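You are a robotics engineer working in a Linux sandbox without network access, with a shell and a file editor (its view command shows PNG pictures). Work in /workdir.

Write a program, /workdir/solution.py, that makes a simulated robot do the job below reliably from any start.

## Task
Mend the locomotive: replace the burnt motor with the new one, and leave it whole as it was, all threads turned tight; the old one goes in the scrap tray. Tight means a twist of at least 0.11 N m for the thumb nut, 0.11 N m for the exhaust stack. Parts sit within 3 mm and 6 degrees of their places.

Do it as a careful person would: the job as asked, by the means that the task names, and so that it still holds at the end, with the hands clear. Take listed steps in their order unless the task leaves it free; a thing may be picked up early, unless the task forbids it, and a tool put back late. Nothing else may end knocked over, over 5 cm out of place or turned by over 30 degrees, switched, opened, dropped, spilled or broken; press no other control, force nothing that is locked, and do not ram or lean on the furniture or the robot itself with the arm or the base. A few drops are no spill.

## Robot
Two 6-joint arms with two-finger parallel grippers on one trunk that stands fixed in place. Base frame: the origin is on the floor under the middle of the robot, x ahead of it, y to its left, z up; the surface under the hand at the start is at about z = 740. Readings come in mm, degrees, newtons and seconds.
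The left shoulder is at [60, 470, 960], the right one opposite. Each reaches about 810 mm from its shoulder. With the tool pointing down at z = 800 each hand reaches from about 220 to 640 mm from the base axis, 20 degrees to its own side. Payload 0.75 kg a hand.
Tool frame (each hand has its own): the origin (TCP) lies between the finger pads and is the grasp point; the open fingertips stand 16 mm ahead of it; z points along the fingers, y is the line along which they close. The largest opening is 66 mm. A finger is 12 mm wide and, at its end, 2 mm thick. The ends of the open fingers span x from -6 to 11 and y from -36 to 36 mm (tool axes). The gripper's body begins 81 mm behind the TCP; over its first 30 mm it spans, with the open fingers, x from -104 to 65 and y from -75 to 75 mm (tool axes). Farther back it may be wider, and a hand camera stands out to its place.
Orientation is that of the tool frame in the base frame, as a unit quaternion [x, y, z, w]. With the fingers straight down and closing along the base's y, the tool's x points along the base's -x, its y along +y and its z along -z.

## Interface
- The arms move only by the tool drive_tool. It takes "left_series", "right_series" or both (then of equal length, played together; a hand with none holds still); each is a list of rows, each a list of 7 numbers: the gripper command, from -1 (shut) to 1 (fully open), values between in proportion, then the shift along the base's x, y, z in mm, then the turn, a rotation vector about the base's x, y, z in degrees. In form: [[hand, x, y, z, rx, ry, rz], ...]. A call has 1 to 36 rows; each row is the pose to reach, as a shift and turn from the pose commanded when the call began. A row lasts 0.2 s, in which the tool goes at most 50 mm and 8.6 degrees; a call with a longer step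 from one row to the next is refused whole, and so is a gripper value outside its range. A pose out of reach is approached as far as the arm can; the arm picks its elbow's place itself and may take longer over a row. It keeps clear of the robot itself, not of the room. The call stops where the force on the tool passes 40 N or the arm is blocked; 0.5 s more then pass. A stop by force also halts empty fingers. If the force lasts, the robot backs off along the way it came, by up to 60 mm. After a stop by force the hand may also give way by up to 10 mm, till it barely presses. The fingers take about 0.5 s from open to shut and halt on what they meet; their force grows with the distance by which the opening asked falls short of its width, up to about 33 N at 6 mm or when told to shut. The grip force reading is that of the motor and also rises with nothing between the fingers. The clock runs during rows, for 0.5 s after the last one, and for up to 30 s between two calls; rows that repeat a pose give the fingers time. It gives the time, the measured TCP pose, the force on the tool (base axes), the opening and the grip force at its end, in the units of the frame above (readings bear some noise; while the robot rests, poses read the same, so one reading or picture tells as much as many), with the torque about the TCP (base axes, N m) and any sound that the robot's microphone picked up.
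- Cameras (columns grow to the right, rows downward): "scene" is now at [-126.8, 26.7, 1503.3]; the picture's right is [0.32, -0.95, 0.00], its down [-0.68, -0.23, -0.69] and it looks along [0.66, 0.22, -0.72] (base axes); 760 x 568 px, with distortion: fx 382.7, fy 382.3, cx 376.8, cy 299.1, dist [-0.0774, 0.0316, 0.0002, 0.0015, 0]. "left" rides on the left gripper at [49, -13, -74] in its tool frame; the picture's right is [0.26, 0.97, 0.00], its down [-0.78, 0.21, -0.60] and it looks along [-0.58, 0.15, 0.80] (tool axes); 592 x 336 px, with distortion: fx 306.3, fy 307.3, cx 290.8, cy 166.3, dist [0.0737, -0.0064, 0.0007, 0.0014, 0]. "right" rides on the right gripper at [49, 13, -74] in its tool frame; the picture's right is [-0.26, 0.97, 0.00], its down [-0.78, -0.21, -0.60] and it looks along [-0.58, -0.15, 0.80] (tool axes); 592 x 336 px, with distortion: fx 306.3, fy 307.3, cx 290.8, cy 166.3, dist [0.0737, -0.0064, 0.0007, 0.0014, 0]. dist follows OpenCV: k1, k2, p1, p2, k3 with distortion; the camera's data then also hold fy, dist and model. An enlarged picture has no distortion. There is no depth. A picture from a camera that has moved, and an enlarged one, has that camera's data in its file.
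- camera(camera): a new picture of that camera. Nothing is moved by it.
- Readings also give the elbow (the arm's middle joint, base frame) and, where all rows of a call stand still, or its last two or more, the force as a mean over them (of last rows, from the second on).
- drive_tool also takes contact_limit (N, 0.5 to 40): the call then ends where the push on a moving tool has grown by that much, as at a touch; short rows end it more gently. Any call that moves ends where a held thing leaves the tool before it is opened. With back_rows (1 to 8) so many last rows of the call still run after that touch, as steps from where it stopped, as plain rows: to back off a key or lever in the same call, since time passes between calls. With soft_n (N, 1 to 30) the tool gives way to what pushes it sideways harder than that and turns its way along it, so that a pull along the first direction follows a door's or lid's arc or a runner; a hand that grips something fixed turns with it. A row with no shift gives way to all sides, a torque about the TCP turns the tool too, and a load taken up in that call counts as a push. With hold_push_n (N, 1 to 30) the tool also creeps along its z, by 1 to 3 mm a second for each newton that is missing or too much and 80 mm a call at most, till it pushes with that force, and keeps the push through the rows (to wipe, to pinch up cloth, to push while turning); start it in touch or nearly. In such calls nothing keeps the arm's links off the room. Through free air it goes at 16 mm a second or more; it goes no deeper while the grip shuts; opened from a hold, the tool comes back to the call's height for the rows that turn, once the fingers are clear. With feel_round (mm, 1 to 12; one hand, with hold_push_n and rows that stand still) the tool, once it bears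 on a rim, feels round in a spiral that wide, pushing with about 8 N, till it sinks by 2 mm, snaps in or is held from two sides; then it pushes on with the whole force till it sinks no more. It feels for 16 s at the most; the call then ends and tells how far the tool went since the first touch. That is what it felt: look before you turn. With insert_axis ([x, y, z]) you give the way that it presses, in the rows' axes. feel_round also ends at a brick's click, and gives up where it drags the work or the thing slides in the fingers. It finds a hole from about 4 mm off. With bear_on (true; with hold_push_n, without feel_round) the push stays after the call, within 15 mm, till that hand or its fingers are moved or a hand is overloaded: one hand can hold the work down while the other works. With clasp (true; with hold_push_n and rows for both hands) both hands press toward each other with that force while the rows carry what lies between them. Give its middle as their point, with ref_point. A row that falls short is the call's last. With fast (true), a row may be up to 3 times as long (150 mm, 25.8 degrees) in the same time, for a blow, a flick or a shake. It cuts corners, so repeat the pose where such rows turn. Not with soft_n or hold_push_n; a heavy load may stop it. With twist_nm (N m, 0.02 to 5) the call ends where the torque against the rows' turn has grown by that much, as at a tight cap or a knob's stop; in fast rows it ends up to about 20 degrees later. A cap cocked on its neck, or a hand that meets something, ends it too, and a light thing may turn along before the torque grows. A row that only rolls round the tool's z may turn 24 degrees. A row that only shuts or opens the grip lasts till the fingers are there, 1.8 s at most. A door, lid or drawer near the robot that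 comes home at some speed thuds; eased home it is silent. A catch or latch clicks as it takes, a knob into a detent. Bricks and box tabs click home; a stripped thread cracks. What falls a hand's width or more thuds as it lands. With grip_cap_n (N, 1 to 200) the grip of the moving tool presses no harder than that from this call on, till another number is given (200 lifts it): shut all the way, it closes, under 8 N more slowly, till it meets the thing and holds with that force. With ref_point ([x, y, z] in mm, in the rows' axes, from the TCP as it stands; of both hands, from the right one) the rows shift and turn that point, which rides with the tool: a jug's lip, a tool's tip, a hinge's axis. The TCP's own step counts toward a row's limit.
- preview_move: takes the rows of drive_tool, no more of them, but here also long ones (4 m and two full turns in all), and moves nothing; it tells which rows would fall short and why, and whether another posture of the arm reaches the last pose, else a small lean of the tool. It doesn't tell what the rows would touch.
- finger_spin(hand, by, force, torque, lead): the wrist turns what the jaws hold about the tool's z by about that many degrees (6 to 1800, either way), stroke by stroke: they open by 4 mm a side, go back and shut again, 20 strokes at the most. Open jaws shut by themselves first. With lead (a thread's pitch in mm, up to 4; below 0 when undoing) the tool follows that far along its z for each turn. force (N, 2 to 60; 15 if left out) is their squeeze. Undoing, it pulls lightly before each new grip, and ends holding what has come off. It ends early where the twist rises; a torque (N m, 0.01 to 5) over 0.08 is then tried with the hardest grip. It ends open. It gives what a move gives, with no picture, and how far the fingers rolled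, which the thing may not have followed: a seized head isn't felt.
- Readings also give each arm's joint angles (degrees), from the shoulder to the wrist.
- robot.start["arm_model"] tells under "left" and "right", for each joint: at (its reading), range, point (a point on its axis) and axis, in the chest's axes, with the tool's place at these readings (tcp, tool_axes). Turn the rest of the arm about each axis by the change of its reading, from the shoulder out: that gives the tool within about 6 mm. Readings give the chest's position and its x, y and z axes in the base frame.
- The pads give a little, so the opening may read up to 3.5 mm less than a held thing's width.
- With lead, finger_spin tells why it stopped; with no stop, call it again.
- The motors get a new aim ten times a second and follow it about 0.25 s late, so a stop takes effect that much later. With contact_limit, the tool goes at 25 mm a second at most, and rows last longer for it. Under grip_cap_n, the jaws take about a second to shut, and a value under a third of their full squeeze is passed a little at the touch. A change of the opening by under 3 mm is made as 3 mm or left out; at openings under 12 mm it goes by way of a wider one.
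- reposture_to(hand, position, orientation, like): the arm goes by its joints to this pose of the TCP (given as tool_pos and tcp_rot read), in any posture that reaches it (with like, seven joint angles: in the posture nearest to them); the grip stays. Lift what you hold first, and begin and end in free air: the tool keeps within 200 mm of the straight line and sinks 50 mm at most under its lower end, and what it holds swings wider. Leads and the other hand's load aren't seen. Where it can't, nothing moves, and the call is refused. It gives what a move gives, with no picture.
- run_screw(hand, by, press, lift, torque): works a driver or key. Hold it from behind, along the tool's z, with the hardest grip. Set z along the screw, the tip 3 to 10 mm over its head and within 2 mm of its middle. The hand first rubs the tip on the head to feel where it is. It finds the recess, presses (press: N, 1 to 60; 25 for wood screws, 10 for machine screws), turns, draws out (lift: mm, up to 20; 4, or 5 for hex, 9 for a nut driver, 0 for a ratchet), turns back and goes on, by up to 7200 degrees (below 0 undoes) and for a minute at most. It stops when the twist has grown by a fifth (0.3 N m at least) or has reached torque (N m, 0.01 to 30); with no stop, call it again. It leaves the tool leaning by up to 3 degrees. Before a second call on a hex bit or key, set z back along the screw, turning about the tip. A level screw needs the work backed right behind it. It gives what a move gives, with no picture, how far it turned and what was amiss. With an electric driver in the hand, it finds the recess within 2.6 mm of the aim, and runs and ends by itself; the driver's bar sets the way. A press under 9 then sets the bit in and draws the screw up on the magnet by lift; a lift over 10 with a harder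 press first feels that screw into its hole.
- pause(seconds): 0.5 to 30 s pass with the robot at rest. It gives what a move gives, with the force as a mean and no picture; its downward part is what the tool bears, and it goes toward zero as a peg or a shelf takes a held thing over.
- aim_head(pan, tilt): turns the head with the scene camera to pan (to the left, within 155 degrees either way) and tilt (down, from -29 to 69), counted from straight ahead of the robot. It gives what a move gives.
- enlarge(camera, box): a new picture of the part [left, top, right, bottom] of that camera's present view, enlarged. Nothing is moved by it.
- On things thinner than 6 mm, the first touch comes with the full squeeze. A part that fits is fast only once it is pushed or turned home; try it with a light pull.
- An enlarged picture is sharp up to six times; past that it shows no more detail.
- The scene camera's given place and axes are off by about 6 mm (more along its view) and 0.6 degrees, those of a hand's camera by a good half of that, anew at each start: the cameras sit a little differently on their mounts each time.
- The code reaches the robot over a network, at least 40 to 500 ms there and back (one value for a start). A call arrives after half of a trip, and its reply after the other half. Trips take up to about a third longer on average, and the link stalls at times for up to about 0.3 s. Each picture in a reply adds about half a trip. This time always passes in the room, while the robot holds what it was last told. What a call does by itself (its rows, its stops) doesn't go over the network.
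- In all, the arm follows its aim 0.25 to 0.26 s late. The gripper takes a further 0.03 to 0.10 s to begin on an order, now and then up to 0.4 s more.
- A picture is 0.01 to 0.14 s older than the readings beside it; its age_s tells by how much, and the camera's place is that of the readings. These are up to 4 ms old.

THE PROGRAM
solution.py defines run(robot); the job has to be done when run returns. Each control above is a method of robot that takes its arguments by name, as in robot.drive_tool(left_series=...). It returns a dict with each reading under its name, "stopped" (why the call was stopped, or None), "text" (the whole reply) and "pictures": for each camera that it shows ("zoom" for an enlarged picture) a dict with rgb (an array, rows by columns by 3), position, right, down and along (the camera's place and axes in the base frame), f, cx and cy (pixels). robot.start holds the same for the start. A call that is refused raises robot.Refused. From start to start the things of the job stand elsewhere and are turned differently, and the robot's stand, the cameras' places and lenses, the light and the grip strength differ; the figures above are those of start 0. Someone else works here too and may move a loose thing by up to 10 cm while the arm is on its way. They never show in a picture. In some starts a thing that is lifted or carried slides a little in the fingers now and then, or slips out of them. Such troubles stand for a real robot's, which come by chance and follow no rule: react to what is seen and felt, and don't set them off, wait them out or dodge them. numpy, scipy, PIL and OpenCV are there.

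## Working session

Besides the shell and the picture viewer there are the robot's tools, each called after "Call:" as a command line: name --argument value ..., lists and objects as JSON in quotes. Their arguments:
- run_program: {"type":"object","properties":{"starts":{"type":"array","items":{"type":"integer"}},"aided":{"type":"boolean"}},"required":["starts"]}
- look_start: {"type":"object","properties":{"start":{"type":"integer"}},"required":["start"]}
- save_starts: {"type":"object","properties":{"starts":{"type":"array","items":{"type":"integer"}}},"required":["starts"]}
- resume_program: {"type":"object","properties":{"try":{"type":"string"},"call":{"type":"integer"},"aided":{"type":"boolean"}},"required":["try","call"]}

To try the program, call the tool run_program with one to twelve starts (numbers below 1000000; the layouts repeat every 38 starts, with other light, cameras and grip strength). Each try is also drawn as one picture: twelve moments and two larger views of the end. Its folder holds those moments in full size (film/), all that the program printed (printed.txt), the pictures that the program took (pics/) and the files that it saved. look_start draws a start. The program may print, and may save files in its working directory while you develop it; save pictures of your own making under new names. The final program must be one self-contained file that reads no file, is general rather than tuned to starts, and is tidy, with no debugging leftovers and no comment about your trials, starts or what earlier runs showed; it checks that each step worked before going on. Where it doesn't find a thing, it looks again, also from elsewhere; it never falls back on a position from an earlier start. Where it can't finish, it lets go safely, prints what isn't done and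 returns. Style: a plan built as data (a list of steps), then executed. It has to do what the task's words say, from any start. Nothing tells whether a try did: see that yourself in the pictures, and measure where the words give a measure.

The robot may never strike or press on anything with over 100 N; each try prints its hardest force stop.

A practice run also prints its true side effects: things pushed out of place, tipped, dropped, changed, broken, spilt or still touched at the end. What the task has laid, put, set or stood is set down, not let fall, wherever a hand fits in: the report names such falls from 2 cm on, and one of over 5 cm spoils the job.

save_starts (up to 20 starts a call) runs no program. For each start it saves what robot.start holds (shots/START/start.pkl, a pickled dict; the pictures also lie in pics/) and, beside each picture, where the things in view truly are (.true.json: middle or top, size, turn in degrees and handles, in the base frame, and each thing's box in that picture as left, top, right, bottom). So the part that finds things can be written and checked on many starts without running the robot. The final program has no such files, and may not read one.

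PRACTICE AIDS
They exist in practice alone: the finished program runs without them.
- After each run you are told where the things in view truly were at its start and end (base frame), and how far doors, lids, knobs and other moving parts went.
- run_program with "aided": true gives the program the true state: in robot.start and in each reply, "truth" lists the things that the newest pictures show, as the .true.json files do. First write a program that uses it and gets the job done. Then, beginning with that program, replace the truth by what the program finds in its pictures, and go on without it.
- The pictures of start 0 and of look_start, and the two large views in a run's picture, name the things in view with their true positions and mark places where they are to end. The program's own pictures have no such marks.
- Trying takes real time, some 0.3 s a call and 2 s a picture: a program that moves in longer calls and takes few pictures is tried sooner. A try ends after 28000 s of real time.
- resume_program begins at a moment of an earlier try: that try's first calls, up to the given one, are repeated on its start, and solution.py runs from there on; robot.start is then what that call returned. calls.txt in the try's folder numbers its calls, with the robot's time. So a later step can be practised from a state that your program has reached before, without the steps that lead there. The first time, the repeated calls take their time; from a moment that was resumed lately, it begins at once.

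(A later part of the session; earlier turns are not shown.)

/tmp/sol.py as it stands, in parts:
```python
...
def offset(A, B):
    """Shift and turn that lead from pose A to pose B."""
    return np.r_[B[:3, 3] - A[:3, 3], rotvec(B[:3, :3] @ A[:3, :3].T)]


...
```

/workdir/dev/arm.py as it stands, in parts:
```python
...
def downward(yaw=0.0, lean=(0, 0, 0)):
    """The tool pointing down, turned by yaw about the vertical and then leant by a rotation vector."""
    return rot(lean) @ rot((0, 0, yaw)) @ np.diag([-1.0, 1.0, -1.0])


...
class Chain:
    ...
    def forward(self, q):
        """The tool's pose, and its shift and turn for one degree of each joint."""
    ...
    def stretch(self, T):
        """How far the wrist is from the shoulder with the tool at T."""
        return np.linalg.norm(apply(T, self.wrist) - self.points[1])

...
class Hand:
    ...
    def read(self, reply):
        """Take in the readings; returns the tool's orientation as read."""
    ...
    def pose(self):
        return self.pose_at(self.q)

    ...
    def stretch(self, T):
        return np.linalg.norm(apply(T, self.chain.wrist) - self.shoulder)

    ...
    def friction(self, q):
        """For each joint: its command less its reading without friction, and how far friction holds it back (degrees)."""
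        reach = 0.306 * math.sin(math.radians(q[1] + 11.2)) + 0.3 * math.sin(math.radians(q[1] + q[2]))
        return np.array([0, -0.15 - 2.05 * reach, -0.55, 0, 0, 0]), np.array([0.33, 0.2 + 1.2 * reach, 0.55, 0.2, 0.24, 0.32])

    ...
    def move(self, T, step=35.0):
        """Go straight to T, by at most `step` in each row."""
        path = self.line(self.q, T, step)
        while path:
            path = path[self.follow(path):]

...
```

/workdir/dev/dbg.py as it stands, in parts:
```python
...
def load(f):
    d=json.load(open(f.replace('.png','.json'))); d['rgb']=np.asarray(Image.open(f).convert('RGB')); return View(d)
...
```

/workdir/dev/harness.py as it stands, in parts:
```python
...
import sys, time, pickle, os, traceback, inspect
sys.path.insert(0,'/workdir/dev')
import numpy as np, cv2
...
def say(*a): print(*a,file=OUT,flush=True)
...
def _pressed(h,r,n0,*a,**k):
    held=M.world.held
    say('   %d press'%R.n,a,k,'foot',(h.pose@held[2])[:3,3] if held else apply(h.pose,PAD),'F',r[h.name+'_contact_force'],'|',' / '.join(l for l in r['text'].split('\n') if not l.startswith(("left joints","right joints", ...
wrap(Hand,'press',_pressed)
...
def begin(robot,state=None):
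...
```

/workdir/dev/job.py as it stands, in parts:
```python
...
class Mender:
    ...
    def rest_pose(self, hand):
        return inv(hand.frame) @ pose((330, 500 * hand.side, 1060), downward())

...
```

```bash
cd /workdir; python - <<'EOF'
import pickle,numpy as np
np.set_printoptions(precision=2,suppress=True,linewidth=220,sign=' ',floatmode='fixed')
L=pickle.load(open('/workdir/runs/046_start1/log.pkl','rb'))
for a,b in zip(L,L[1:]):
    print(b[4].round(1),'dc',(b[1]-a[1])[[0,1,2,4]],'went',(b[2]-a[2])[[0,1,2,4]],'sl',(b[1]-b[2])[[0,1,2,4]],'off',b[5])
EOF
```

```text
[-0.20  0.00  0.00] dc [ 0.00 -0.08  0.15 -0.07] went [ 0.00  0.00  0.00  0.00] sl [-0.02 -1.74  0.59 -0.66] off [  0.28  -0.04 -13.46]
[-0.20  0.00  0.00] dc [ 0.00 -0.08  0.15 -0.07] went [-0.01  0.01  0.03  0.02] sl [-0.01 -1.84  0.71 -0.75] off [  0.33  -0.05 -13.76]
[-0.20  0.00  0.00] dc [ 0.00 -0.08  0.15 -0.07] went [-0.01 -0.02  0.06 -0.02] sl [-0.00 -1.90  0.80 -0.80] off [  0.46   0.02 -13.86]
[-0.20  0.00  0.00] dc [ 0.00 -0.08  0.15 -0.07] went [ 0.00  0.00  0.00  0.00] sl [-0.00 -1.98  0.95 -0.86] off [  0.66   0.02 -13.86]
[-0.20  0.00  0.00] dc [ 0.00 -0.08  0.15 -0.07] went [-0.01 -0.02  0.07 -0.03] sl [ 0.01 -2.04  1.03 -0.90] off [  0.78   0.08 -14.06]
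[-0.20  0.00  0.00] dc [ 0.00 -0.08  0.15 -0.07] went [ 0.03 -0.02  1.63 -1.02] sl [-0.03 -2.10 -0.46  0.06] off [  0.15  -0.12 -22.26]
[-0.20  0.00  0.00] dc [ 0.00 -0.08  0.15 -0.07] went [-0.01 -0.20  0.35 -0.26] sl [-0.02 -1.98 -0.66  0.25] off [  0.21  -0.13 -22.16]
[-0.20  0.00  0.00] dc [ 0.00 -0.08  0.15 -0.07] went [-0.01 -0.04  0.05 -0.02] sl [-0.01 -2.02 -0.57  0.21] off [  0.33  -0.06 -22.06]
[-0.20  0.00  0.00] dc [ 0.00 -0.08  0.14 -0.07] went [ 0.00 -0.02 -0.01  0.01] sl [-0.01 -2.08 -0.41  0.14] off [  0.53  -0.06 -21.86]
[-0.20  0.00  0.00] dc [ 0.00 -0.08  0.14 -0.06] went [-0.01 -0.01  0.01  0.01] sl [-0.01 -2.15 -0.28  0.06] off [  0.66   0.00 -21.76]
[-0.20  0.00  0.00] dc [ 0.00 -0.08  0.14 -0.06] went [-0.01 -0.05  0.03  0.01] sl [ 0.00 -2.18 -0.17 -0.02] off [  0.71   0.13 -21.46]
[-0.20  0.00  0.00] dc [ 0.00 -0.08  0.14 -0.06] went [ 0.01 -0.33  0.69 -0.38] sl [-0.00 -1.92 -0.71  0.30] off [  0.20   0.08 -21.86]
[-0.20  0.00  0.00] dc [ 0.00 -0.08  0.14 -0.06] went [-0.01 -0.04  0.05 -0.02] sl [ 0.01 -1.96 -0.62  0.26] off [  0.32   0.15 -21.76]
[-0.20  0.00  0.00] dc [ 0.00 -0.08  0.14 -0.06] went [-0.01 -0.04  0.03 -0.00] sl [ 0.01 -2.00 -0.51  0.20] off [  0.45   0.21 -21.56]
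[-0.20  0.00  0.00] dc [ 0.00 -0.08  0.14 -0.06] went [-0.01 -0.01  0.01  0.01] sl [ 0.02 -2.06 -0.38  0.12] off [  0.57   0.28 -21.46]
[-0.20  0.00  0.00] dc [ 0.00 -0.08  0.14 -0.06] went [ 0.01 -0.01  0.01  0.01] sl [ 0.01 -2.13 -0.24  0.05] off [  0.71   0.20 -21.36]
[-0.20  0.00  0.00] dc [ 0.00 -0.08  0.14 -0.06] went [ 0.01 -0.26  0.61 -0.32] sl [ 0.01 -1.94 -0.72  0.31] off [  0.20   0.15 -22.06]
[-0.20  0.00  0.00] dc [ 0.00 -0.08  0.14 -0.06] went [-0.02 -0.05  0.06 -0.02] sl [ 0.02 -1.97 -0.64  0.26] off [  0.26   0.14 -21.96]
[-0.20  0.00  0.00] dc [ 0.00 -0.08  0.14 -0.06] went [-0.01 -0.02  0.00  0.02] sl [ 0.03 -2.03 -0.51  0.18] off [  0.39   0.20 -21.76]
[ 0.20 -0.00  0.00] dc [-0.00  0.08 -0.14  0.06] went [-0.00 -0.02  0.02 -0.02] sl [ 0.03 -1.93 -0.66  0.26] off [  0.19   0.20 -21.66]
[ 0.20 -0.00  0.00] dc [-0.00  0.08 -0.14  0.06] went [-0.01 -0.01 -0.00  0.04] sl [ 0.04 -1.84 -0.80  0.28] off [ -0.16   0.19 -21.56]
[ 0.20 -0.00  0.00] dc [-0.00  0.08 -0.14  0.06] went [ 0.01 -0.04  0.02 -0.04] sl [ 0.03 -1.73 -0.96  0.38] off [ -0.29   0.13 -21.26]
[ 0.20 -0.00  0.00] dc [-0.00  0.08 -0.14  0.06] went [-0.01 -0.01  0.01  0.01] sl [ 0.04 -1.63 -1.11  0.43] off [ -0.56   0.19 -21.16]
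[ 0.20 -0.00  0.00] dc [-0.00  0.08 -0.14  0.06] went [ 0.02 -0.06  0.05  0.11] sl [ 0.02 -1.50 -1.30  0.38] off [ -1.32   0.15 -20.86]
[ 0.20 -0.00  0.00] dc [-0.00  0.08 -0.14  0.06] went [-0.02 -0.02  0.00  0.02] sl [ 0.04 -1.40 -1.44  0.43] off [ -1.61   0.36 -20.66]
[ 0.20 -0.00  0.00] dc [-0.00  0.08 -0.14  0.06] went [-0.01 -0.02 -0.02 -0.01] sl [ 0.05 -1.29 -1.57  0.50] off [ -1.73   0.29 -20.36]
[ 0.20 -0.00  0.00] dc [-0.00  0.08 -0.14  0.06] went [-0.01  0.02 -0.07  0.04] sl [ 0.05 -1.23 -1.64  0.53] off [ -1.87   0.37 -20.16]
[ 0.20 -0.00  0.00] dc [-0.00  0.08 -0.14  0.06] went [-0.01 -0.06 -0.20  0.15] sl [ 0.06 -1.09 -1.59  0.44] off [ -2.07   0.37 -18.56]
[ 0.20 -0.00  0.00] dc [-0.00  0.08 -0.14  0.06] went [ 0.01 -0.01 -0.38  0.10] sl [ 0.06 -1.00 -1.35  0.41] off [ -1.56   0.42 -16.46]
[ 0.20 -0.00  0.00] dc [-0.00  0.08 -0.14  0.07] went [-0.00  0.01 -0.05  0.04] sl [ 0.06 -0.93 -1.45  0.43] off [ -1.76   0.42 -16.26]
[ 0.20 -0.00  0.00] dc [-0.00  0.08 -0.15  0.07] went [-0.00  0.02 -0.08  0.03] sl [ 0.06 -0.87 -1.51  0.47] off [ -1.82   0.43 -16.06]
[ 0.20 -0.00  0.00] dc [-0.00  0.08 -0.15  0.07] went [ 0.02 -0.01  0.00 -0.02] sl [ 0.04 -0.78 -1.66  0.56] off [ -1.94   0.36 -15.96]
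[ 0.20 -0.00  0.00] dc [-0.00  0.08 -0.15  0.07] went [-0.00  0.01 -0.02 -0.02] sl [ 0.04 -0.71 -1.78  0.65] off [ -2.00   0.37 -15.96]
[ 0.20 -0.00  0.00] dc [-0.00  0.08 -0.15  0.07] went [-0.01 -0.04 -0.88  0.57] sl [ 0.05 -0.59 -1.06  0.14] off [ -1.84   0.33 -11.06]
[ 0.20 -0.00  0.00] dc [-0.00  0.08 -0.15  0.07] went [-0.00  0.00 -0.03 -0.02] sl [ 0.05 -0.51 -1.18  0.23] off [ -1.91   0.34 -10.96]
[ 0.20 -0.00  0.00] dc [-0.00  0.08 -0.15  0.07] went [ 0.00 -0.01 -0.01  0.00] sl [ 0.05 -0.42 -1.32  0.29] off [ -2.11   0.34 -10.86]
[ 0.20 -0.00  0.00] dc [-0.00  0.08 -0.15  0.07] went [-0.02  0.14 -0.37  0.22] sl [ 0.07 -0.48 -1.11  0.14] off [ -2.03   0.50 -10.26]
[ 0.20 -0.00  0.00] dc [-0.00  0.08 -0.15  0.07] went [-0.00  0.01 -0.02 -0.02] sl [ 0.07 -0.41 -1.23  0.23] off [ -2.10   0.51 -10.26]
[ 0.20 -0.00  0.00] dc [-0.00  0.08 -0.15  0.07] went [ 0.00  0.18 -0.30  0.12] sl [ 0.07 -0.50 -1.08  0.18] off [ -1.80   0.48 -10.36]
[-0.00  0.30  0.00] dc [-0.03 -0.00  0.00 -0.00] went [ 0.01 -0.02  0.01 -0.01] sl [ 0.03 -0.48 -1.09  0.20] off [ -1.79   0.18 -10.26]
[-0.00  0.30  0.00] dc [-0.03  0.00 -0.00  0.00] went [ 0.01  0.05 -0.08  0.00] sl [-0.01 -0.53 -1.02  0.19] off [ -1.58  -0.18 -10.36]
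[-0.00  0.30  0.00] dc [-0.03  0.00 -0.00  0.00] went [ 0.01  0.02 -0.04  0.01] sl [-0.05 -0.56 -0.98  0.18] off [ -1.50  -0.54 -10.36]
[-0.00  0.30  0.00] dc [-0.03  0.00 -0.00  0.00] went [-0.01  0.01 -0.01 -0.01] sl [-0.07 -0.56 -0.97  0.19] off [ -1.44  -0.77 -10.36]
[-0.00  0.30  0.00] dc [-0.03  0.00 -0.00  0.00] went [-0.01  0.04 -0.08  0.01] sl [-0.10 -0.60 -0.89  0.18] off [ -1.23  -0.98 -10.36]
[-0.00  0.30  0.00] dc [-0.03  0.00 -0.00  0.00] went [-0.01  0.01  0.01 -0.00] sl [-0.12 -0.61 -0.90  0.19] off [ -1.23  -1.28 -10.46]
[ 0.00  8.00  0.00] dc [-0.85  0.03 -0.06  0.03] went [-0.73 -0.04  0.05 -0.03] sl [-0.24 -0.54 -1.01  0.24] off [ -1.32  -2.33 -10.36]
[-0.00 -8.00  0.00] dc [ 0.85 -0.03  0.06 -0.03] went [ 0.26  0.05 -0.07  0.11] sl [ 0.35 -0.62 -0.88  0.10] off [ -1.49   3.17 -10.46]
[ 0.00  8.00  0.00] dc [-0.85  0.03 -0.06  0.03] went [-0.19 -0.01  0.10 -0.02] sl [-0.31 -0.58 -1.04  0.16] off [ -1.69  -3.07 -10.86]
[-0.00 -8.00  0.00] dc [ 0.85 -0.03  0.06 -0.03] went [ 0.22 -0.02 -0.04  0.01] sl [ 0.32 -0.59 -0.94  0.12] off [ -1.60   2.88 -10.46]
[ 0.00  8.00  0.00] dc [-0.85  0.03 -0.06  0.03] went [-0.20  0.02 -0.05  0.03] sl [-0.33 -0.57 -0.95  0.11] off [ -1.60  -3.28 -10.36]
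[-0.00 -8.00  0.00] dc [ 0.85 -0.03  0.06 -0.03] went [ 0.20  0.00  0.04  0.02] sl [ 0.32 -0.61 -0.93  0.07] off [ -1.74   2.87 -10.56]
[ 0.00  2.00  0.00] dc [-0.21  0.00 -0.01  0.00] went [ 0.03  0.01 -0.01 -0.01] sl [ 0.08 -0.61 -0.92  0.08] off [ -1.65   0.52 -10.56]
[ 0.00  2.00  0.00] dc [-0.21  0.01 -0.01  0.01] went [-0.00  0.04 -0.07  0.06] sl [-0.14 -0.64 -0.86  0.03] off [ -1.64  -1.48 -10.56]
[ 0.00  2.00  0.00] dc [-0.21  0.01 -0.02  0.01] went [-0.03 -0.03  0.05 -0.14] sl [-0.32 -0.61 -0.93  0.17] off [ -1.32  -3.10 -10.56]
[ 0.00  2.00  0.00] dc [-0.21  0.01 -0.02  0.01] went [-0.16  0.03 -0.10  0.01] sl [-0.37 -0.63 -0.85  0.18] off [ -1.08  -3.59 -10.36]
[-0.00 -2.00  0.00] dc [ 0.21 -0.01  0.02 -0.01] went [-0.03  0.01  0.01 -0.00] sl [-0.13 -0.64 -0.84  0.17] off [ -1.10  -1.31 -10.46]
[-0.00 -2.00  0.00] dc [ 0.21 -0.01  0.02 -0.01] went [ 0.00  0.02 -0.01  0.05] sl [ 0.08 -0.67 -0.81  0.11] off [ -1.24   0.68 -10.56]
[-0.00 -2.00  0.00] dc [ 0.21 -0.01  0.01 -0.01] went [-0.00  0.04 -0.07 -0.10] sl [ 0.29 -0.72 -0.72  0.21] off [ -0.67   2.58 -10.56]
[-0.00 -2.00  0.00] dc [ 0.21 -0.00  0.01 -0.00] went [ 0.20 -0.03  0.07 -0.09] sl [ 0.31 -0.69 -0.79  0.30] off [ -0.53   2.74 -10.66]
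[ 0.00  0.00 -0.50] dc [ 0.00 -0.04  0.17 -0.13] went [ 0.01  0.00  0.02  0.01] sl [ 0.30 -0.74 -0.63  0.16] off [ -0.60   2.67 -10.26]
[ 0.00  0.00 -0.50] dc [ 0.00 -0.04  0.17 -0.13] went [ 0.01  0.00 -0.00 -0.00] sl [ 0.29 -0.78 -0.46  0.03] off [-0.59  2.53 -9.76]
[ 0.00  0.00 -0.50] dc [ 0.00 -0.04  0.17 -0.13] went [-0.01  0.04  0.15 -0.13] sl [ 0.29 -0.85 -0.44  0.03] off [ -0.51   2.60 -10.36]
[ 0.00  0.00 -0.50] dc [ 0.00 -0.04  0.17 -0.13] went [ 0.02  0.03  0.45 -0.26] sl [ 0.27 -0.92 -0.72  0.16] off [ -0.79   2.44 -12.46]
[ 0.00  0.00 -0.50] dc [ 0.00 -0.04  0.17 -0.13] went [-0.01  0.00  0.10 -0.17] sl [ 0.28 -0.96 -0.65  0.20] off [ -0.45   2.53 -12.46]
[ 0.00  0.00 -0.50] dc [ 0.00 -0.04  0.16 -0.13] went [ 0.01 -0.01  0.08 -0.13] sl [ 0.27 -0.98 -0.57  0.20] off [ -0.23   2.48 -12.26]
[ 0.00  0.00 -0.50] dc [ 0.00 -0.04  0.16 -0.13] went [-0.00  0.01 -0.00  0.02] sl [ 0.27 -1.03 -0.41  0.05] off [ -0.30   2.40 -11.86]
[ 0.00  0.00 -0.50] dc [ 0.00 -0.04  0.16 -0.13] went [ 0.01  0.01 -0.01 -0.01] sl [ 0.26 -1.08 -0.24 -0.06] off [ -0.22   2.34 -11.46]
[ 0.00  0.00 -0.50] dc [ 0.00 -0.04  0.16 -0.13] went [ 0.05 -0.02  0.32 -0.31] sl [ 0.21 -1.09 -0.40  0.12] off [ -0.05   1.93 -12.46]
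[ 0.00  0.00 -0.50] dc [ 0.00 -0.03  0.16 -0.13] went [-0.00  0.01  0.01 -0.00] sl [ 0.21 -1.13 -0.25 -0.00] off [ -0.04   1.93 -12.06]
[ 0.00  0.00 -0.50] dc [ 0.00 -0.03  0.16 -0.12] went [ 0.00  0.02 -0.01  0.01] sl [ 0.21 -1.19 -0.08 -0.14] off [ -0.04   1.79 -11.66]
[ 0.00  0.00 -0.50] dc [ 0.00 -0.03  0.16 -0.12] went [ 0.01 -0.02  0.31 -0.31] sl [ 0.19 -1.20 -0.23  0.05] off [  0.18   1.73 -12.56]
[ 0.00  0.00 -0.50] dc [ 0.00 -0.03  0.16 -0.12] went [-0.02  0.01  0.38 -0.20] sl [ 0.21 -1.24 -0.46  0.12] off [ -0.19   1.92 -14.16]
[ 0.00  0.00 -0.50] dc [ 0.00 -0.03  0.16 -0.12] went [ 0.01  0.02  0.01 -0.01] sl [ 0.20 -1.29 -0.31  0.01] off [ -0.18   1.78 -13.86]
[ 0.00  0.00 -0.50] dc [ 0.00 -0.03  0.15 -0.12] went [ 0.01  0.01  0.28 -0.25] sl [ 0.19 -1.33 -0.44  0.13] off [ -0.10   1.71 -14.96]
[ 0.00  0.00 -0.50] dc [ 0.00 -0.03  0.15 -0.12] went [ 0.01 -0.02  0.05 -0.03] sl [ 0.19 -1.34 -0.34  0.04] off [ -0.16   1.64 -14.56]
[ 0.00  0.00 -0.50] dc [ 0.00 -0.03  0.15 -0.12] went [ 0.01 -0.03  0.06 -0.03] sl [ 0.17 -1.34 -0.25 -0.05] off [ -0.23   1.56 -14.06]
[ 0.00  0.00 -0.50] dc [ 0.00 -0.03  0.15 -0.12] went [ 0.01  0.01  0.13 -0.07] sl [ 0.17 -1.39 -0.23 -0.11] off [ -0.36   1.41 -14.36]
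[ 0.00  0.00 -0.50] dc [ 0.00 -0.03  0.15 -0.12] went [ 0.01 -0.00  0.29 -0.30] sl [ 0.16 -1.41 -0.37  0.07] off [ -0.14   1.35 -15.36]
[ 0.00  0.00 -0.50] dc [ 0.00 -0.03  0.15 -0.12] went [-0.00  0.01  0.00 -0.00] sl [ 0.16 -1.45 -0.23 -0.04] off [ -0.14   1.35 -14.96]
[ 0.00  0.00 -0.50] dc [ 0.00 -0.03  0.15 -0.12] went [ 0.01 -0.01  0.04 -0.05] sl [ 0.16 -1.47 -0.12 -0.11] off [ -0.07   1.29 -14.56]
[ 0.00  0.00 -0.50] dc [ 0.00 -0.03  0.15 -0.12] went [-0.00  0.01  0.32 -0.30] sl [ 0.16 -1.51 -0.29  0.07] off [  0.07   1.30 -15.86]
[ 0.00  0.00 -0.50] dc [ 0.00 -0.03  0.15 -0.12] went [-0.01 -0.02  0.33 -0.17] sl [ 0.17 -1.52 -0.47  0.13] off [ -0.28   1.34 -16.86]
[ 0.00  0.00 -0.50] dc [ 0.00 -0.03  0.14 -0.12] went [ 0.01  0.01 -0.02  0.04] sl [ 0.16 -1.55 -0.31 -0.03] off [ -0.36   1.27 -16.36]
[ 0.00  0.00 -0.50] dc [ 0.00 -0.03  0.14 -0.12] went [-0.01 -0.05  0.10 -0.09] sl [ 0.16 -1.53 -0.26 -0.06] off [ -0.35   1.27 -15.86]
[ 0.00  0.00 -0.50] dc [ 0.00 -0.03  0.14 -0.12] went [ 0.02 -0.02  0.16 -0.22] sl [ 0.14 -1.53 -0.28  0.05] off [ -0.06   1.15 -15.96]
[ 0.00  0.00 -0.50] dc [ 0.00 -0.03  0.14 -0.12] went [ 0.01  0.01  0.42 -0.18] sl [ 0.13 -1.56 -0.56  0.11] off [ -0.68   1.03 -17.76]
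[ 0.00  0.00 -0.50] dc [ 0.00 -0.02  0.14 -0.12] went [ 0.02 -0.02  0.05 -0.02] sl [ 0.11 -1.56 -0.47  0.01] off [ -0.75   0.96 -17.26]
[ 0.00  0.00 -0.50] dc [ 0.00 -0.02  0.14 -0.12] went [-0.02  0.04  0.21 -0.23] sl [ 0.13 -1.63 -0.53  0.13] off [ -0.56   1.18 -18.26]
[ 0.00  0.00 -0.50] dc [ 0.00 -0.02  0.14 -0.12] went [ 0.01 -0.04  0.05 -0.03] sl [ 0.12 -1.62 -0.44  0.04] off [ -0.63   1.11 -17.66]
[ 0.00  0.00 -3.00] dc [ 0.00 -0.13  0.82 -0.68] went [ 0.01 -0.00  0.73 -0.68] sl [ 0.11 -1.75 -0.36  0.04] off [ -0.47   0.98 -18.46]
[ 0.00  0.00 -3.00] dc [ 0.00 -0.12  0.79 -0.67] went [ 0.00 -0.01  0.91 -0.76] sl [ 0.11 -1.86 -0.48  0.12] off [ -0.67   0.75 -20.16]
[ 0.00  0.00 -3.00] dc [ 0.00 -0.10  0.76 -0.66] went [-0.02  0.01  0.53 -0.50] sl [ 0.13 -1.97 -0.25 -0.04] off [ -0.61   0.96 -20.06]
[ 0.00  0.00 -3.00] dc [ 0.00 -0.09  0.74 -0.65] went [ 0.03 -0.01  0.87 -0.79] sl [ 0.10 -2.05 -0.38  0.10] off [ -0.67   0.75 -21.46]
[ 0.00  0.00  3.00] dc [-0.00  0.09 -0.74  0.65] went [ 0.01 -0.05  0.10  0.37] sl [ 0.09 -1.91 -1.22  0.38] off [ -2.30   0.70 -24.46]
[ 0.00  0.00  3.00] dc [-0.00  0.10 -0.76  0.66] went [-0.00 -0.04 -0.51  0.66] sl [ 0.09 -1.77 -1.47  0.38] off [ -2.93   0.73 -24.46]
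[ 0.00  0.00  3.00] dc [-0.00  0.12 -0.79  0.67] went [-0.01 -0.05 -0.93  0.69] sl [ 0.10 -1.60 -1.33  0.36] off [ -2.36   0.63 -22.16]
[ 0.00  0.00  3.00] dc [-0.00  0.13 -0.82  0.68] went [ 0.03 -0.02 -0.55  0.53] sl [ 0.07 -1.45 -1.60  0.52] off [ -2.48   0.33 -22.06]
[ 0.00  0.00  3.00] dc [-0.00  0.15 -0.85  0.70] went [-0.01 -0.03 -1.34  0.92] sl [ 0.08 -1.27 -1.11  0.30] off [ -1.65   0.54 -17.86]
[ 0.00  0.00  3.00] dc [-0.00  0.17 -0.88  0.72] went [ 0.01 -0.04 -0.77  0.77] sl [ 0.06 -1.06 -1.22  0.25] off [ -2.07   0.50 -16.46]
[ 0.00  0.00  3.00] dc [-0.00  0.19 -0.92  0.73] went [-0.01 -0.04 -0.48  0.54] sl [ 0.07 -0.84 -1.66  0.44] off [ -2.58   0.68 -16.56]
[ 0.00  0.00  3.00] dc [-0.00  0.21 -0.96  0.75] went [ 0.02 -0.07 -1.10  0.75] sl [ 0.05 -0.56 -1.52  0.45] off [ -2.13   0.43 -13.16]
```

```bash
cd /workdir; cat > solution.py <<'EOF'
import sys; sys.path.insert(0,'/workdir/dev')
from harness import *
@guarded
def run(robot):
    R,M=begin(robot); rng=np.random.default_rng(1); LOG=[]
    for h in M.hands: h.move(M.rest_pose(h))
    for h,p in ((M.hands[0],(435,30,990)),(M.hands[1],(385,-200,990))):
        T=pose(p,downward(-40*h.side))
        while h.stretch(T)>590: T=pose((-.6,.8*h.side,0))@T
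        h.move(T); say(h.name,h.stretch(T),h.q)
        c=h.q+h.friction(h.q)[0]; c0=c.copy(); G=h.chain.forward(c)[0]
        R.reposture_to(hand=h.name,position=G[:3,3].tolist(),like=np.insert(c,2,0).tolist(),orientation=Rotation.from_matrix(G[:3,:3]).as_quat().tolist())
        steps=[]
        for j in (4,3): steps+=[np.eye(6)[j]*s for s in [.1]*8+[-.1]*10+[.3,.3,-.3,-.3]]
        steps+=[np.eye(6)[2]*s for s in [.15]*12+[-.15]*14]+[np.eye(6)[1]*s for s in [.15]*12+[-.3]*4+[-.15]*10]+[np.eye(6)[0]*s for s in [.1]*7+[-.1]*12]
        for k in range(40):
            step=rng.choice([0,.1,.25,.6,1.2],6)*rng.choice([-1,1],6)*(rng.random(6)<.7)
            if k%10>5: step=last*rng.random(6)
            if k%10==9: step*=0
            step=np.where(np.abs(c0+sum(steps)+step-c0)>2,-step,step); last=step; steps.append(step)
        w=np.eye(6)[5]*.45
        for step in steps:
            c=c+step*(1,1,1,1,1,0); N0=h.chain.forward(c+w)[0]; w=-w; N=h.chain.forward(c+w)[0]
            r=R.drive_tool(**{h.name+'_series':[[1,*map(float,offset(G,X))] for X in (N0,N)]}); G=N
            h.read(r); LOG.append((h.name,c.copy(),h.q.copy(),r['time'],r[h.name+'_contact_force'],r[h.name+'_moment']))
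        h.aim=G[:3,:3]; h.move(M.rest_pose(h))
    pickle.dump(LOG,open('log.pkl','wb'))
EOF
```

```text
(no output)
```

Call:
run_program --starts '[1,5,12,13]' --aided true

```text
start 1: the program ran to its end; ended at 414 s after 318 calls; force stops 0; side effects: none; picture: runs/047_start1/film.png
truly, at the start (base frame, mm): new motor middle [445.0, 337.0, 774.0], turned 40.0 degrees; engine bonnet middle [435.0, 27.0, 825.0], turned -90.0 degrees; locomotive cab middle [435.0, 123.0, 846.0], turned -90.0 degrees; exhaust stack middle [435.0, -31.0, 872.0], turned -90.0 degrees; scrap tray top [485.0, -235.0, 756.0], turned 90.0 degrees; locomotive chassis middle [435.0, 55.0, 814.0], turned -90.0 degrees; locomotive project board middle [400.0, 55.0, 760.0], turned -90.0 degrees; scrap tray middle [485.0, -235.0, 763.0], turned -90.0 degrees; locomotive leaflet middle [700.0, 65.0, 873.0], turned -86.0 degrees
truly, at the end (base frame, mm): new motor middle [445.0, 337.0, 774.0], turned 40.0 degrees; engine bonnet middle [435.0, 27.0, 825.0], turned -90.0 degrees; locomotive cab middle [435.0, 123.0, 846.0], turned -90.0 degrees; exhaust stack middle [435.0, -31.0, 872.0], turned -90.0 degrees; scrap tray top [485.0, -235.0, 756.0], turned 90.0 degrees; duster middle [530.0, 613.0, 757.0], its own corners [[550.0, 625.0, 741.0], [598.0, 683.0, 741.0], [525.0, 665.0, 743.0], [504.0, 510.0, 742.0]], 33% lying open; green t-shirt middle [601.0, -547.0, 776.0], its own corners (two of the hem, then the upper outer ends) [[681.0, -550.0, 743.0], [606.0, -569.0, 741.0], [583.0, -447.0, 741.0], [661.0, -618.0, 743.0]], the middle of its top edge [508.0, -493.0, 742.0], 17% lying open; scrap tray middle [485.0, -235.0, 763.0], turned -90.0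 degrees

start 5: the program ran to its end; ended at 361 s after 318 calls; force stops 0; side effects: none; picture: runs/047_start5/film.png
truly, at the start (base frame, mm): new motor middle [355.0, 214.0, 774.0], turned -90.0 degrees; engine bonnet middle [385.0, -73.0, 825.0], turned -90.0 degrees; locomotive cab middle [385.0, 23.0, 846.0], turned -90.0 degrees; exhaust stack middle [385.0, -131.0, 872.0], turned -90.0 degrees; scrap tray top [435.0, -335.0, 756.0], turned 90.0 degrees; locomotive chassis middle [385.0, -45.0, 814.0], turned -90.0 degrees; locomotive project board middle [350.0, -45.0, 760.0], turned -90.0 degrees; scrap tray middle [435.0, -335.0, 763.0], turned -90.0 degrees; locomotive leaflet middle [662.0, -25.0, 873.0], turned -91.0 degrees
truly, at the end (base frame, mm): new motor middle [355.0, 214.0, 774.0], turned -90.0 degrees; engine bonnet middle [385.0, -73.0, 825.0], turned -90.0 degrees; locomotive cab middle [385.0, 23.0, 846.0], turned -90.0 degrees; exhaust stack middle [385.0, -131.0, 872.0], turned -90.0 degrees; scrap tray top [435.0, -335.0, 756.0], turned 90.0 degrees; duster middle [480.0, 513.0, 757.0], its own corners [[500.0, 525.0, 741.0], [548.0, 583.0, 741.0], [475.0, 565.0, 743.0], [454.0, 410.0, 742.0]], 33% lying open; scrap tray middle [435.0, -335.0, 763.0], turned -90.0 degrees; green t-shirt middle [551.0, -647.0, 776.0], its own corners (two of the hem, then the upper outer ends) [[631.0, -650.0, 743.0], [556.0, -669.0, 741.0], [533.0, -547.0, 741.0], [611.0, -718.0, 743.0]], the middle of its top edge [458.0, -593.0, 742.0], 17% lying open

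start 12: the program ran to its end; ended at 358 s after 318 calls; force stops 0; side effects: none; picture: runs/047_start12/film.png
truly, at the start (base frame, mm): new motor middle [479.0, 236.0, 774.0], turned 152.0 degrees; engine bonnet middle [435.0, -23.0, 825.0], turned -90.0 degrees; locomotive cab middle [435.0, 73.0, 846.0], turned -90.0 degrees; exhaust stack middle [435.0, -81.0, 872.0], turned -90.0 degrees; scrap tray top [485.0, -285.0, 756.0], turned 90.0 degrees; locomotive chassis middle [435.0, 5.0, 814.0], turned -90.0 degrees; locomotive project board middle [400.0, 5.0, 760.0], turned -90.0 degrees; scrap tray middle [485.0, -285.0, 763.0], turned -90.0 degrees; locomotive leaflet middle [706.0, 7.0, 873.0], turned -95.0 degrees
truly, at the end (base frame, mm): new motor middle [479.0, 236.0, 774.0], turned 152.0 degrees; engine bonnet middle [435.0, -23.0, 825.0], turned -90.0 degrees; locomotive cab middle [435.0, 73.0, 846.0], turned -90.0 degrees; exhaust stack middle [435.0, -81.0, 872.0], turned -90.0 degrees; scrap tray top [485.0, -285.0, 756.0], turned 90.0 degrees; duster middle [530.0, 563.0, 757.0], its own corners [[550.0, 575.0, 741.0], [598.0, 633.0, 741.0], [525.0, 615.0, 743.0], [504.0, 460.0, 742.0]], 33% lying open; green t-shirt middle [601.0, -597.0, 776.0], its own corners (two of the hem, then the upper outer ends) [[681.0, -600.0, 743.0], [606.0, -619.0, 741.0], [583.0, -497.0, 741.0], [661.0, -668.0, 743.0]], the middle of its top edge [508.0, -543.0, 742.0], 17% lying open; scrap tray middle [485.0, -285.0, 763.0], turned -90.0 degrees

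start 13: the program ran to its end; ended at 376 s after 318 calls; force stops 0; side effects: none; picture: runs/047_start13/film.png
truly, at the start (base frame, mm): new motor middle [372.0, 261.0, 774.0], turned -70.0 degrees; engine bonnet middle [435.0, 27.0, 825.0], turned -90.0 degrees; locomotive cab middle [435.0, 123.0, 846.0], turned -90.0 degrees; exhaust stack middle [435.0, -31.0, 872.0], turned -90.0 degrees; scrap tray top [485.0, -235.0, 756.0], turned 90.0 degrees; locomotive chassis middle [435.0, 55.0, 814.0], turned -90.0 degrees; locomotive project board middle [400.0, 55.0, 760.0], turned -90.0 degrees; scrap tray middle [485.0, -235.0, 763.0], turned -90.0 degrees
truly, at the end (base frame, mm): new motor middle [372.0, 261.0, 774.0], turned -70.0 degrees; engine bonnet middle [435.0, 27.0, 825.0], turned -90.0 degrees; locomotive cab middle [435.0, 123.0, 846.0], turned -90.0 degrees; exhaust stack middle [435.0, -31.0, 872.0], turned -90.0 degrees; scrap tray top [485.0, -235.0, 756.0], turned 90.0 degrees; duster middle [530.0, 613.0, 757.0], its own corners [[550.0, 625.0, 741.0], [598.0, 683.0, 741.0], [525.0, 665.0, 743.0], [504.0, 510.0, 742.0]], 33% lying open; green t-shirt middle [601.0, -547.0, 776.0], its own corners (two of the hem, then the upper outer ends) [[681.0, -550.0, 743.0], [606.0, -569.0, 741.0], [583.0, -447.0, 741.0], [661.0, -618.0, 743.0]], the middle of its top edge [508.0, -493.0, 742.0], 17% lying open; scrap tray middle [485.0, -235.0, 763.0], turned -90.0 degrees
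```

```bash
cd /workdir; python - <<'EOF'
import pickle,numpy as np
np.set_printoptions(precision=2,suppress=True,linewidth=220,sign=' ',floatmode='fixed')
L=pickle.load(open('/workdir/runs/047_start1/log.pkl','rb'))
for a,b in list(zip(L,L[1:]))[:125]:
    d=(b[1]-a[1]); j=np.abs(d).argmax()
    print('J%d %5.2f'%(j+1,d[j]) if (d!=0).sum()<2 else d[:5],'went',(b[2]-a[2]),'sl',(b[1]-b[2])[:5])
EOF
```

```text
J5  0.10 went [-0.00 -0.07 -0.79 -0.01  1.36  0.22] sl [ 0.01 -1.56  0.11  0.04 -0.77]
J5  0.10 went [-0.01  0.02  0.03  0.02 -0.22 -0.23] sl [ 0.02 -1.59  0.08  0.02 -0.44]
J5  0.10 went [ 0.01  0.02 -0.08 -0.02  0.14  0.16] sl [ 0.01 -1.61  0.15  0.04 -0.49]
J5  0.10 went [ 0.01 -0.03  0.69  0.04 -0.51 -0.20] sl [ 0.00 -1.58 -0.54  0.00  0.12]
J5  0.10 went [-0.01 -0.00  0.24 -0.01 -0.18  0.15] sl [ 0.02 -1.58 -0.78  0.01  0.40]
J5  0.10 went [ 0.00 -0.04  0.07  0.00 -0.06  0.00] sl [ 0.02 -1.54 -0.85  0.01  0.56]
J5  0.10 went [ 0.02 -0.12 -1.26 -0.02  1.55  0.23] sl [ 0.00 -1.42  0.41  0.03 -0.89]
J5 -0.10 went [-0.00  0.10  1.16 -0.00 -1.32 -0.23] sl [ 0.01 -1.52 -0.76  0.03  0.33]
J5 -0.10 went [-0.00 -0.02 -0.01  0.00  0.01  0.12] sl [ 0.01 -1.51 -0.75  0.03  0.23]
J5 -0.10 went [-0.00 -0.04  0.06  0.00  0.13 -0.23] sl [ 0.01 -1.47 -0.81  0.03 -0.01]
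J5 -0.10 went [-0.01 -0.07 -1.10 -0.01  0.67  0.22] sl [ 0.02 -1.40  0.29  0.04 -0.78]
J5 -0.10 went [-0.00  0.09  0.99  0.02 -1.14 -0.12] sl [ 0.02 -1.49 -0.70  0.02  0.26]
J5 -0.10 went [-0.01 -0.06  0.07  0.03  0.06  0.23] sl [ 0.03 -1.43 -0.78 -0.01  0.10]
J5 -0.10 went [ 0.01  0.03 -0.09 -0.03  0.03 -0.33] sl [ 0.02 -1.46 -0.69  0.02 -0.03]
J5 -0.10 went [-0.01 -0.04  0.01 -0.00 -0.01  0.22] sl [ 0.03 -1.42 -0.70  0.02 -0.12]
J5 -0.10 went [-0.01  0.02 -0.23  0.04  0.08 -0.13] sl [ 0.04 -1.44 -0.46 -0.03 -0.30]
J5 -0.10 went [ 0.01 -0.00 -0.01 -0.02 -0.03  0.33] sl [ 0.04 -1.43 -0.45 -0.00 -0.37]
J5  0.30 went [ 0.04 -0.05  0.00 -0.03 -0.28 -0.26] sl [-0.01 -1.39 -0.46  0.03  0.21]
J5  0.30 went [-0.02  0.02 -0.16 -0.01  0.76  0.27] sl [ 0.01 -1.41 -0.29  0.04 -0.24]
J5 -0.30 went [ 0.00 -0.02  0.04  0.07 -0.47 -0.10] sl [ 0.01 -1.38 -0.33 -0.03 -0.08]
J5 -0.30 went [ 0.02 -0.01  0.00 -0.08 -0.29  0.16] sl [-0.01 -1.37 -0.34  0.05 -0.09]
J4  0.10 went [-0.03 -0.00  0.06  0.32  0.01 -0.32] sl [ 0.01 -1.37 -0.40 -0.17 -0.10]
J4  0.10 went [-0.01  0.01 -0.08  0.09  0.20  0.23] sl [ 0.02 -1.38 -0.32 -0.16 -0.30]
J4  0.10 went [-0.01  0.01  0.20  0.04 -0.44 -0.23] sl [ 0.03 -1.38 -0.53 -0.10  0.13]
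J4  0.10 went [ 0.00  0.01  0.03  0.21  0.12  0.25] sl [ 0.03 -1.39 -0.55 -0.21  0.01]
J4  0.10 went [ 0.02 -0.07 -0.19 -0.23  0.33 -0.23] sl [ 0.00 -1.32 -0.36  0.12 -0.32]
J4  0.10 went [-0.01  0.03  0.00  0.26  0.05  0.35] sl [ 0.02 -1.35 -0.37 -0.04 -0.37]
J4  0.10 went [-0.00  0.04  0.10  0.04 -0.46 -0.21] sl [ 0.02 -1.39 -0.47  0.02  0.09]
J4  0.10 went [-0.00 -0.09  0.11  0.20  0.11  0.17] sl [ 0.02 -1.30 -0.58 -0.09 -0.02]
J4 -0.10 went [-0.02  0.05 -0.11 -0.18  0.09 -0.30] sl [ 0.04 -1.35 -0.47 -0.01 -0.11]
J4 -0.10 went [ 0.04 -0.02  0.38 -0.27 -0.35  0.22] sl [-0.00 -1.34 -0.84  0.16  0.25]
J4 -0.10 went [-0.01  0.01 -0.06  0.02  0.15 -0.23] sl [ 0.01 -1.35 -0.79  0.04  0.10]
J4 -0.10 went [-0.00 -0.02 -0.01  0.00  0.01  0.23] sl [ 0.01 -1.33 -0.78 -0.06  0.10]
J4 -0.10 went [ 0.00 -0.06 -0.15 -0.03  0.09 -0.33] sl [ 0.01 -1.28 -0.63 -0.13  0.01]
J4 -0.10 went [-0.03  0.01 -0.55 -0.16  0.33  0.20] sl [ 0.04 -1.29 -0.08 -0.07 -0.32]
J4 -0.10 went [ 0.00  0.03  0.39 -0.18 -0.36 -0.24] sl [ 0.03 -1.32 -0.47  0.01  0.04]
J4 -0.10 went [ 0.01 -0.05  0.11 -0.22 -0.06  0.37] sl [ 0.02 -1.27 -0.58  0.13  0.09]
J4 -0.10 went [-0.01  0.06 -1.03 -0.01  0.94 -0.29] sl [ 0.03 -1.33  0.46  0.04 -0.85]
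J4 -0.10 went [ 0.01  0.12  0.63 -0.17 -0.78  0.30] sl [ 0.01 -1.45 -0.17  0.11 -0.07]
J4  0.30 went [-0.01 -0.03  0.52  0.31 -0.15 -0.10] sl [ 0.02 -1.42 -0.69  0.10  0.09]
J4  0.30 went [ 0.04  0.02 -0.62  0.25  0.12  0.14] sl [-0.01 -1.44 -0.08  0.15 -0.03]
J4 -0.30 went [-0.02 -0.05  0.59 -0.14 -0.06 -0.12] sl [ 0.01 -1.39 -0.67 -0.01  0.02]
J4 -0.30 went [-0.00 -0.03 -0.64 -0.20  0.64  0.08] sl [ 0.01 -1.36 -0.03 -0.10 -0.61]
J3  0.15 went [ 0.03  0.06  0.08 -0.21 -0.49 -0.10] sl [-0.02 -1.42  0.04  0.11 -0.12]
J3  0.15 went [-0.01  0.00  0.01  0.03  0.03 -0.00] sl [-0.02 -1.43  0.18  0.08 -0.16]
J3  0.15 went [-0.01 -0.03  0.36 -0.00 -0.16 -0.34] sl [-0.01 -1.40 -0.04  0.08  0.00]
J3  0.15 went [-0.05  0.06  0.42  0.05 -0.12  0.31] sl [ 0.05 -1.45 -0.31  0.03  0.12]
J3  0.15 went [ 0.02 -0.08  0.13 -0.04  0.52 -0.32] sl [ 0.02 -1.37 -0.29  0.07 -0.40]
J3  0.15 went [ 0.02  0.08  0.76  0.01 -0.76  0.24] sl [ 0.00 -1.45 -0.90  0.06  0.36]
J3  0.15 went [-0.03 -0.03  0.19  0.05 -0.03 -0.01] sl [ 0.03 -1.42 -0.94  0.01  0.38]
J3  0.15 went [ 0.01  0.01  0.19 -0.03 -0.25  0.28] sl [ 0.02 -1.44 -0.97  0.03  0.63]
J3  0.15 went [ 0.04 -0.05 -0.53 -0.03  1.04 -0.26] sl [-0.02 -1.39 -0.29  0.06 -0.41]
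J3  0.15 went [-0.04 -0.01  0.03  0.03 -0.43  0.09] sl [ 0.02 -1.38 -0.17  0.03  0.02]
J3  0.15 went [ 0.00  0.01  0.03  0.02  0.04 -0.33] sl [ 0.02 -1.38 -0.05  0.01 -0.02]
J3  0.15 went [ 0.00 -0.02  0.44 -0.04 -0.14  0.33] sl [ 0.01 -1.37 -0.34  0.05  0.12]
J3 -0.15 went [ 0.01  0.04  0.31 -0.00 -0.33 -0.22] sl [-0.00 -1.41 -0.80  0.05  0.45]
J3 -0.15 went [ 0.00 -0.01  0.01 -0.02  0.13  0.23] sl [-0.00 -1.39 -0.96  0.06  0.32]
J3 -0.15 went [-0.01 -0.01 -0.01  0.05 -0.01 -0.28] sl [ 0.01 -1.38 -1.09  0.02  0.33]
J3 -0.15 went [-0.04 -0.06 -0.96  0.01  0.62  0.20] sl [ 0.05 -1.32 -0.29  0.01 -0.29]
J3 -0.15 went [ 0.04  0.04  0.54 -0.05 -0.89 -0.03] sl [ 0.01 -1.36 -0.97  0.06  0.60]
J3 -0.15 went [-0.01 -0.03 -0.14  0.03  0.37  0.20] sl [ 0.02 -1.34 -0.98  0.03  0.23]
J3 -0.15 went [ 0.02 -0.04 -0.25  0.00  0.21 -0.09] sl [-0.00 -1.29 -0.88  0.03  0.02]
J3 -0.15 went [-0.02 -0.01 -0.72  0.01  0.36  0.16] sl [ 0.02 -1.28 -0.31  0.02 -0.34]
J3 -0.15 went [-0.02  0.00 -0.07 -0.03 -0.12 -0.18] sl [ 0.04 -1.29 -0.39  0.05 -0.22]
J3 -0.15 went [ 0.00 -0.02  0.05  0.02 -0.29  0.28] sl [ 0.03 -1.27 -0.59  0.04  0.08]
J3 -0.15 went [ 0.01  0.02 -0.07  0.03 -0.23 -0.17] sl [ 0.02 -1.28 -0.67  0.01  0.31]
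J3 -0.15 went [-0.01 -0.02 -0.16 -0.04 -0.02  0.06] sl [ 0.03 -1.27 -0.66  0.05  0.33]
J3 -0.15 went [ 0.04 -0.09 -0.63  0.02  0.90 -0.16] sl [-0.00 -1.18 -0.18  0.03 -0.57]
J3 -0.15 went [ 0.01  0.01  0.02 -0.03 -0.10  0.11] sl [-0.01 -1.19 -0.35  0.06 -0.47]
J2  0.15 went [-0.01  0.07 -0.48  0.05  0.23 -0.11] sl [ 0.00 -1.11  0.13  0.01 -0.70]
J2  0.15 went [-0.01  0.04  0.41 -0.01 -0.66  0.17] sl [ 0.01 -1.00 -0.28  0.02 -0.04]
J2  0.15 went [-0.00  0.02  0.40  0.00 -0.42 -0.07] sl [ 0.01 -0.87 -0.69  0.02  0.38]
J2  0.15 went [ 0.00 -0.01  0.27  0.29  0.20  0.09] sl [ 0.01 -0.71 -0.96 -0.27  0.18]
J2  0.15 went [ 0.01  0.52 -0.89 -0.22  0.75 -0.19] sl [ 0.01 -1.08 -0.07 -0.05 -0.57]
J2  0.15 went [-0.01  0.01 -0.01  0.05 -0.17  0.10] sl [ 0.02 -0.93 -0.06 -0.10 -0.40]
J2  0.15 went [ 0.00  0.04  0.51 -0.06 -0.68 -0.10] sl [ 0.02 -0.82 -0.56 -0.04  0.28]
J2  0.15 went [ 0.01  0.26 -0.41 -0.08  0.67  0.22] sl [ 0.01 -0.94 -0.16  0.04 -0.39]
J2  0.15 went [ 0.01  0.02  0.61  0.03 -0.47 -0.32] sl [ 0.00 -0.81 -0.76  0.01  0.08]
J2  0.15 went [-0.02  0.13 -0.22  0.05  0.06  0.10] sl [ 0.02 -0.79 -0.54 -0.03  0.01]
J2  0.15 went [ 0.01  0.07 -0.03  0.02 -0.28 -0.22] sl [ 0.02 -0.70 -0.51 -0.05  0.29]
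J2  0.15 went [-0.00  0.68 -0.97 -0.03  1.16  0.17] sl [ 0.02 -1.23  0.46 -0.03 -0.87]
J2 -0.30 went [-0.01  0.13  0.08 -0.01 -0.19 -0.06] sl [ 0.03 -1.66  0.39 -0.02 -0.68]
J2 -0.30 went [ 0.01 -0.00 -0.07  0.00  0.12  0.21] sl [ 0.02 -1.96  0.46 -0.02 -0.80]
J2 -0.30 went [-0.00 -0.05  0.75  0.04 -0.98 -0.20] sl [ 0.02 -2.20 -0.29 -0.07  0.18]
J2 -0.30 went [-0.02 -0.17 -0.12 -0.00  0.27  0.20] sl [ 0.04 -2.33 -0.17 -0.06 -0.09]
J2 -0.15 went [ 0.01 -0.07  0.05 -0.02  0.18 -0.21] sl [ 0.03 -2.41 -0.22 -0.04 -0.27]
J2 -0.15 went [ 0.00 -0.07 -0.36  0.00  0.43  0.21] sl [ 0.03 -2.49  0.14 -0.04 -0.70]
J2 -0.15 went [ 0.03 -0.41  0.24 -0.19 -0.66 -0.10] sl [ 0.00 -2.23 -0.10  0.15 -0.04]
J2 -0.15 went [-0.02 -0.32  0.36  0.15 -0.12  0.28] sl [ 0.02 -2.05 -0.46  0.00  0.08]
J2 -0.15 went [ 0.03 -0.27 -0.23 -0.02  0.36 -0.26] sl [-0.02 -1.93 -0.23  0.02 -0.28]
J2 -0.15 went [-0.00 -0.00  0.00 -0.04 -0.38  0.17] sl [-0.01 -2.08 -0.23  0.06  0.10]
J2 -0.15 went [-0.02 -0.02 -0.09  0.05  0.11 -0.28] sl [ 0.01 -2.21 -0.14  0.01 -0.00]
J2 -0.15 went [ 0.01 -0.07  0.08 -0.20  0.01  0.26] sl [-0.00 -2.28 -0.22  0.21 -0.01]
J2 -0.15 went [-0.02 -0.02 -0.25  0.02  0.30 -0.06] sl [ 0.02 -2.41  0.02  0.19 -0.31]
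J2 -0.15 went [ 0.03 -0.31  0.17 -0.03 -0.34  0.02] sl [-0.02 -2.24 -0.15  0.22  0.03]
J1  0.10 went [-0.00 -0.03  0.04  0.30  0.07 -0.15] sl [ 0.08 -2.21 -0.18 -0.08 -0.04]
J1  0.10 went [-0.01 -0.11 -0.86 -0.11  0.90  0.21] sl [ 0.20 -2.10  0.68  0.03 -0.94]
J1  0.10 went [ 0.01  0.06  0.40  0.01 -0.62 -0.27] sl [ 0.29 -2.16  0.28  0.02 -0.32]
J1  0.10 went [ 0.15 -0.10  0.16 -0.03  0.22  0.17] sl [ 0.24 -2.06  0.12  0.05 -0.54]
J1  0.10 went [ 0.04 -0.00 -0.03  0.04  0.15 -0.38] sl [ 0.29 -2.06  0.15  0.02 -0.69]
J1  0.10 went [ 0.12 -0.12  0.53 -0.03 -0.59  0.39] sl [ 0.27 -1.94 -0.38  0.04 -0.10]
J1  0.10 went [ 0.04 -0.03 -0.92 -0.01  0.98 -0.14] sl [ 0.33 -1.91  0.55  0.05 -1.08]
J1 -0.10 went [ 0.01  0.06  0.37  0.06 -0.97  0.06] sl [ 0.22 -1.97  0.18 -0.02 -0.11]
J1 -0.10 went [ 0.02 -0.01  0.09 -0.03 -0.13 -0.12] sl [ 0.11 -1.96  0.08  0.01  0.02]
J1 -0.10 went [ 0.01 -0.04  0.35 -0.02  0.05  0.18] sl [-0.00 -1.92 -0.26  0.03 -0.03]
J1 -0.10 went [-0.03 -0.07 -0.17 -0.01  0.40 -0.40] sl [-0.07 -1.85 -0.09  0.03 -0.43]
J1 -0.10 went [ 0.02 -0.04 -0.22  0.00  0.17  0.62] sl [-0.19 -1.82  0.13  0.03 -0.60]
J1 -0.10 went [-0.01  0.03 -0.11 -0.00  0.07 -0.61] sl [-0.28 -1.85  0.25  0.03 -0.67]
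J1 -0.10 went [ 0.00 -0.02 -0.01 -0.03 -0.02  0.43] sl [-0.38 -1.83  0.25  0.06 -0.65]
J1 -0.10 went [-0.21 -0.02 -0.04  0.04 -0.09 -0.15] sl [-0.27 -1.81  0.29  0.01 -0.56]
J1 -0.10 went [-0.11  0.03  0.16 -0.01 -0.37  0.40] sl [-0.26 -1.84  0.13  0.02 -0.18]
J1 -0.10 went [-0.03  0.05  0.38  0.03 -0.30 -0.56] sl [-0.33 -1.88 -0.25 -0.01  0.12]
J1 -0.10 went [-0.12 -0.06  0.24 -0.00 -0.06  0.34] sl [-0.31 -1.83 -0.49 -0.00  0.18]
J1 -0.10 went [-0.12 -0.04 -0.36 -0.03  0.48 -0.11] sl [-0.29 -1.79 -0.13  0.02 -0.30]
[ 0.00  0.25 -0.60 -1.20  0.00] went [-0.04  0.00 -0.11 -0.99 -0.13  0.18] sl [-0.26 -1.54 -0.62 -0.19 -0.17]
[-1.20 -0.10  0.00 -0.60  0.00] went [-1.24 -0.09 -0.85 -0.61  0.24 -0.36] sl [-0.22 -1.56  0.23 -0.18 -0.41]
[ 0.60 -1.20  0.00  0.00 -0.10] went [ 0.17 -0.44  0.19 -0.12 -0.38  0.12] sl [ 0.21 -2.31  0.04 -0.06 -0.13]
[-0.25  0.00  0.00  0.25  1.20] went [ 0.01 -0.07 -0.20  0.00  1.66  0.01] sl [-0.05 -2.25  0.24  0.19 -0.59]
J1  0.00 went [ 0.01 -0.20 -0.20  0.02  0.21  0.00] sl [-0.06 -2.05  0.44  0.17 -0.81]
[-0.60  0.10  0.00  0.00 -1.20] went [-0.41 -0.02  0.19  0.16 -1.34 -0.17] sl [-0.24 -1.93  0.25  0.00 -0.67]
[ 0.50  0.01  0.00  0.00 -0.45] went [ 0.01  0.01  0.13  0.01 -0.56  0.44] sl [ 0.24 -1.93  0.12 -0.01 -0.56]
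[ 0.43  0.00  0.00  0.00 -0.24] went [ 0.57  0.03 -0.18 -0.07 -0.25 -0.41] sl [ 0.11 -1.96  0.30  0.06 -0.55]
[ 0.25  0.00  0.00  0.00 -0.11] went [ 0.18 -0.05 -0.23 -0.03  0.28  0.13] sl [ 0.19 -1.90  0.53  0.09 -0.95]
J1  0.00 went [-0.00  0.03  0.05  0.07 -0.35  0.01] sl [ 0.19 -1.93  0.48  0.02 -0.59]
[ 0.00  0.25  0.10  0.00  1.20] went [ 0.03 -0.00  0.47 -0.05  0.94  0.00] sl [ 0.16 -1.68  0.11  0.06 -0.33]
```

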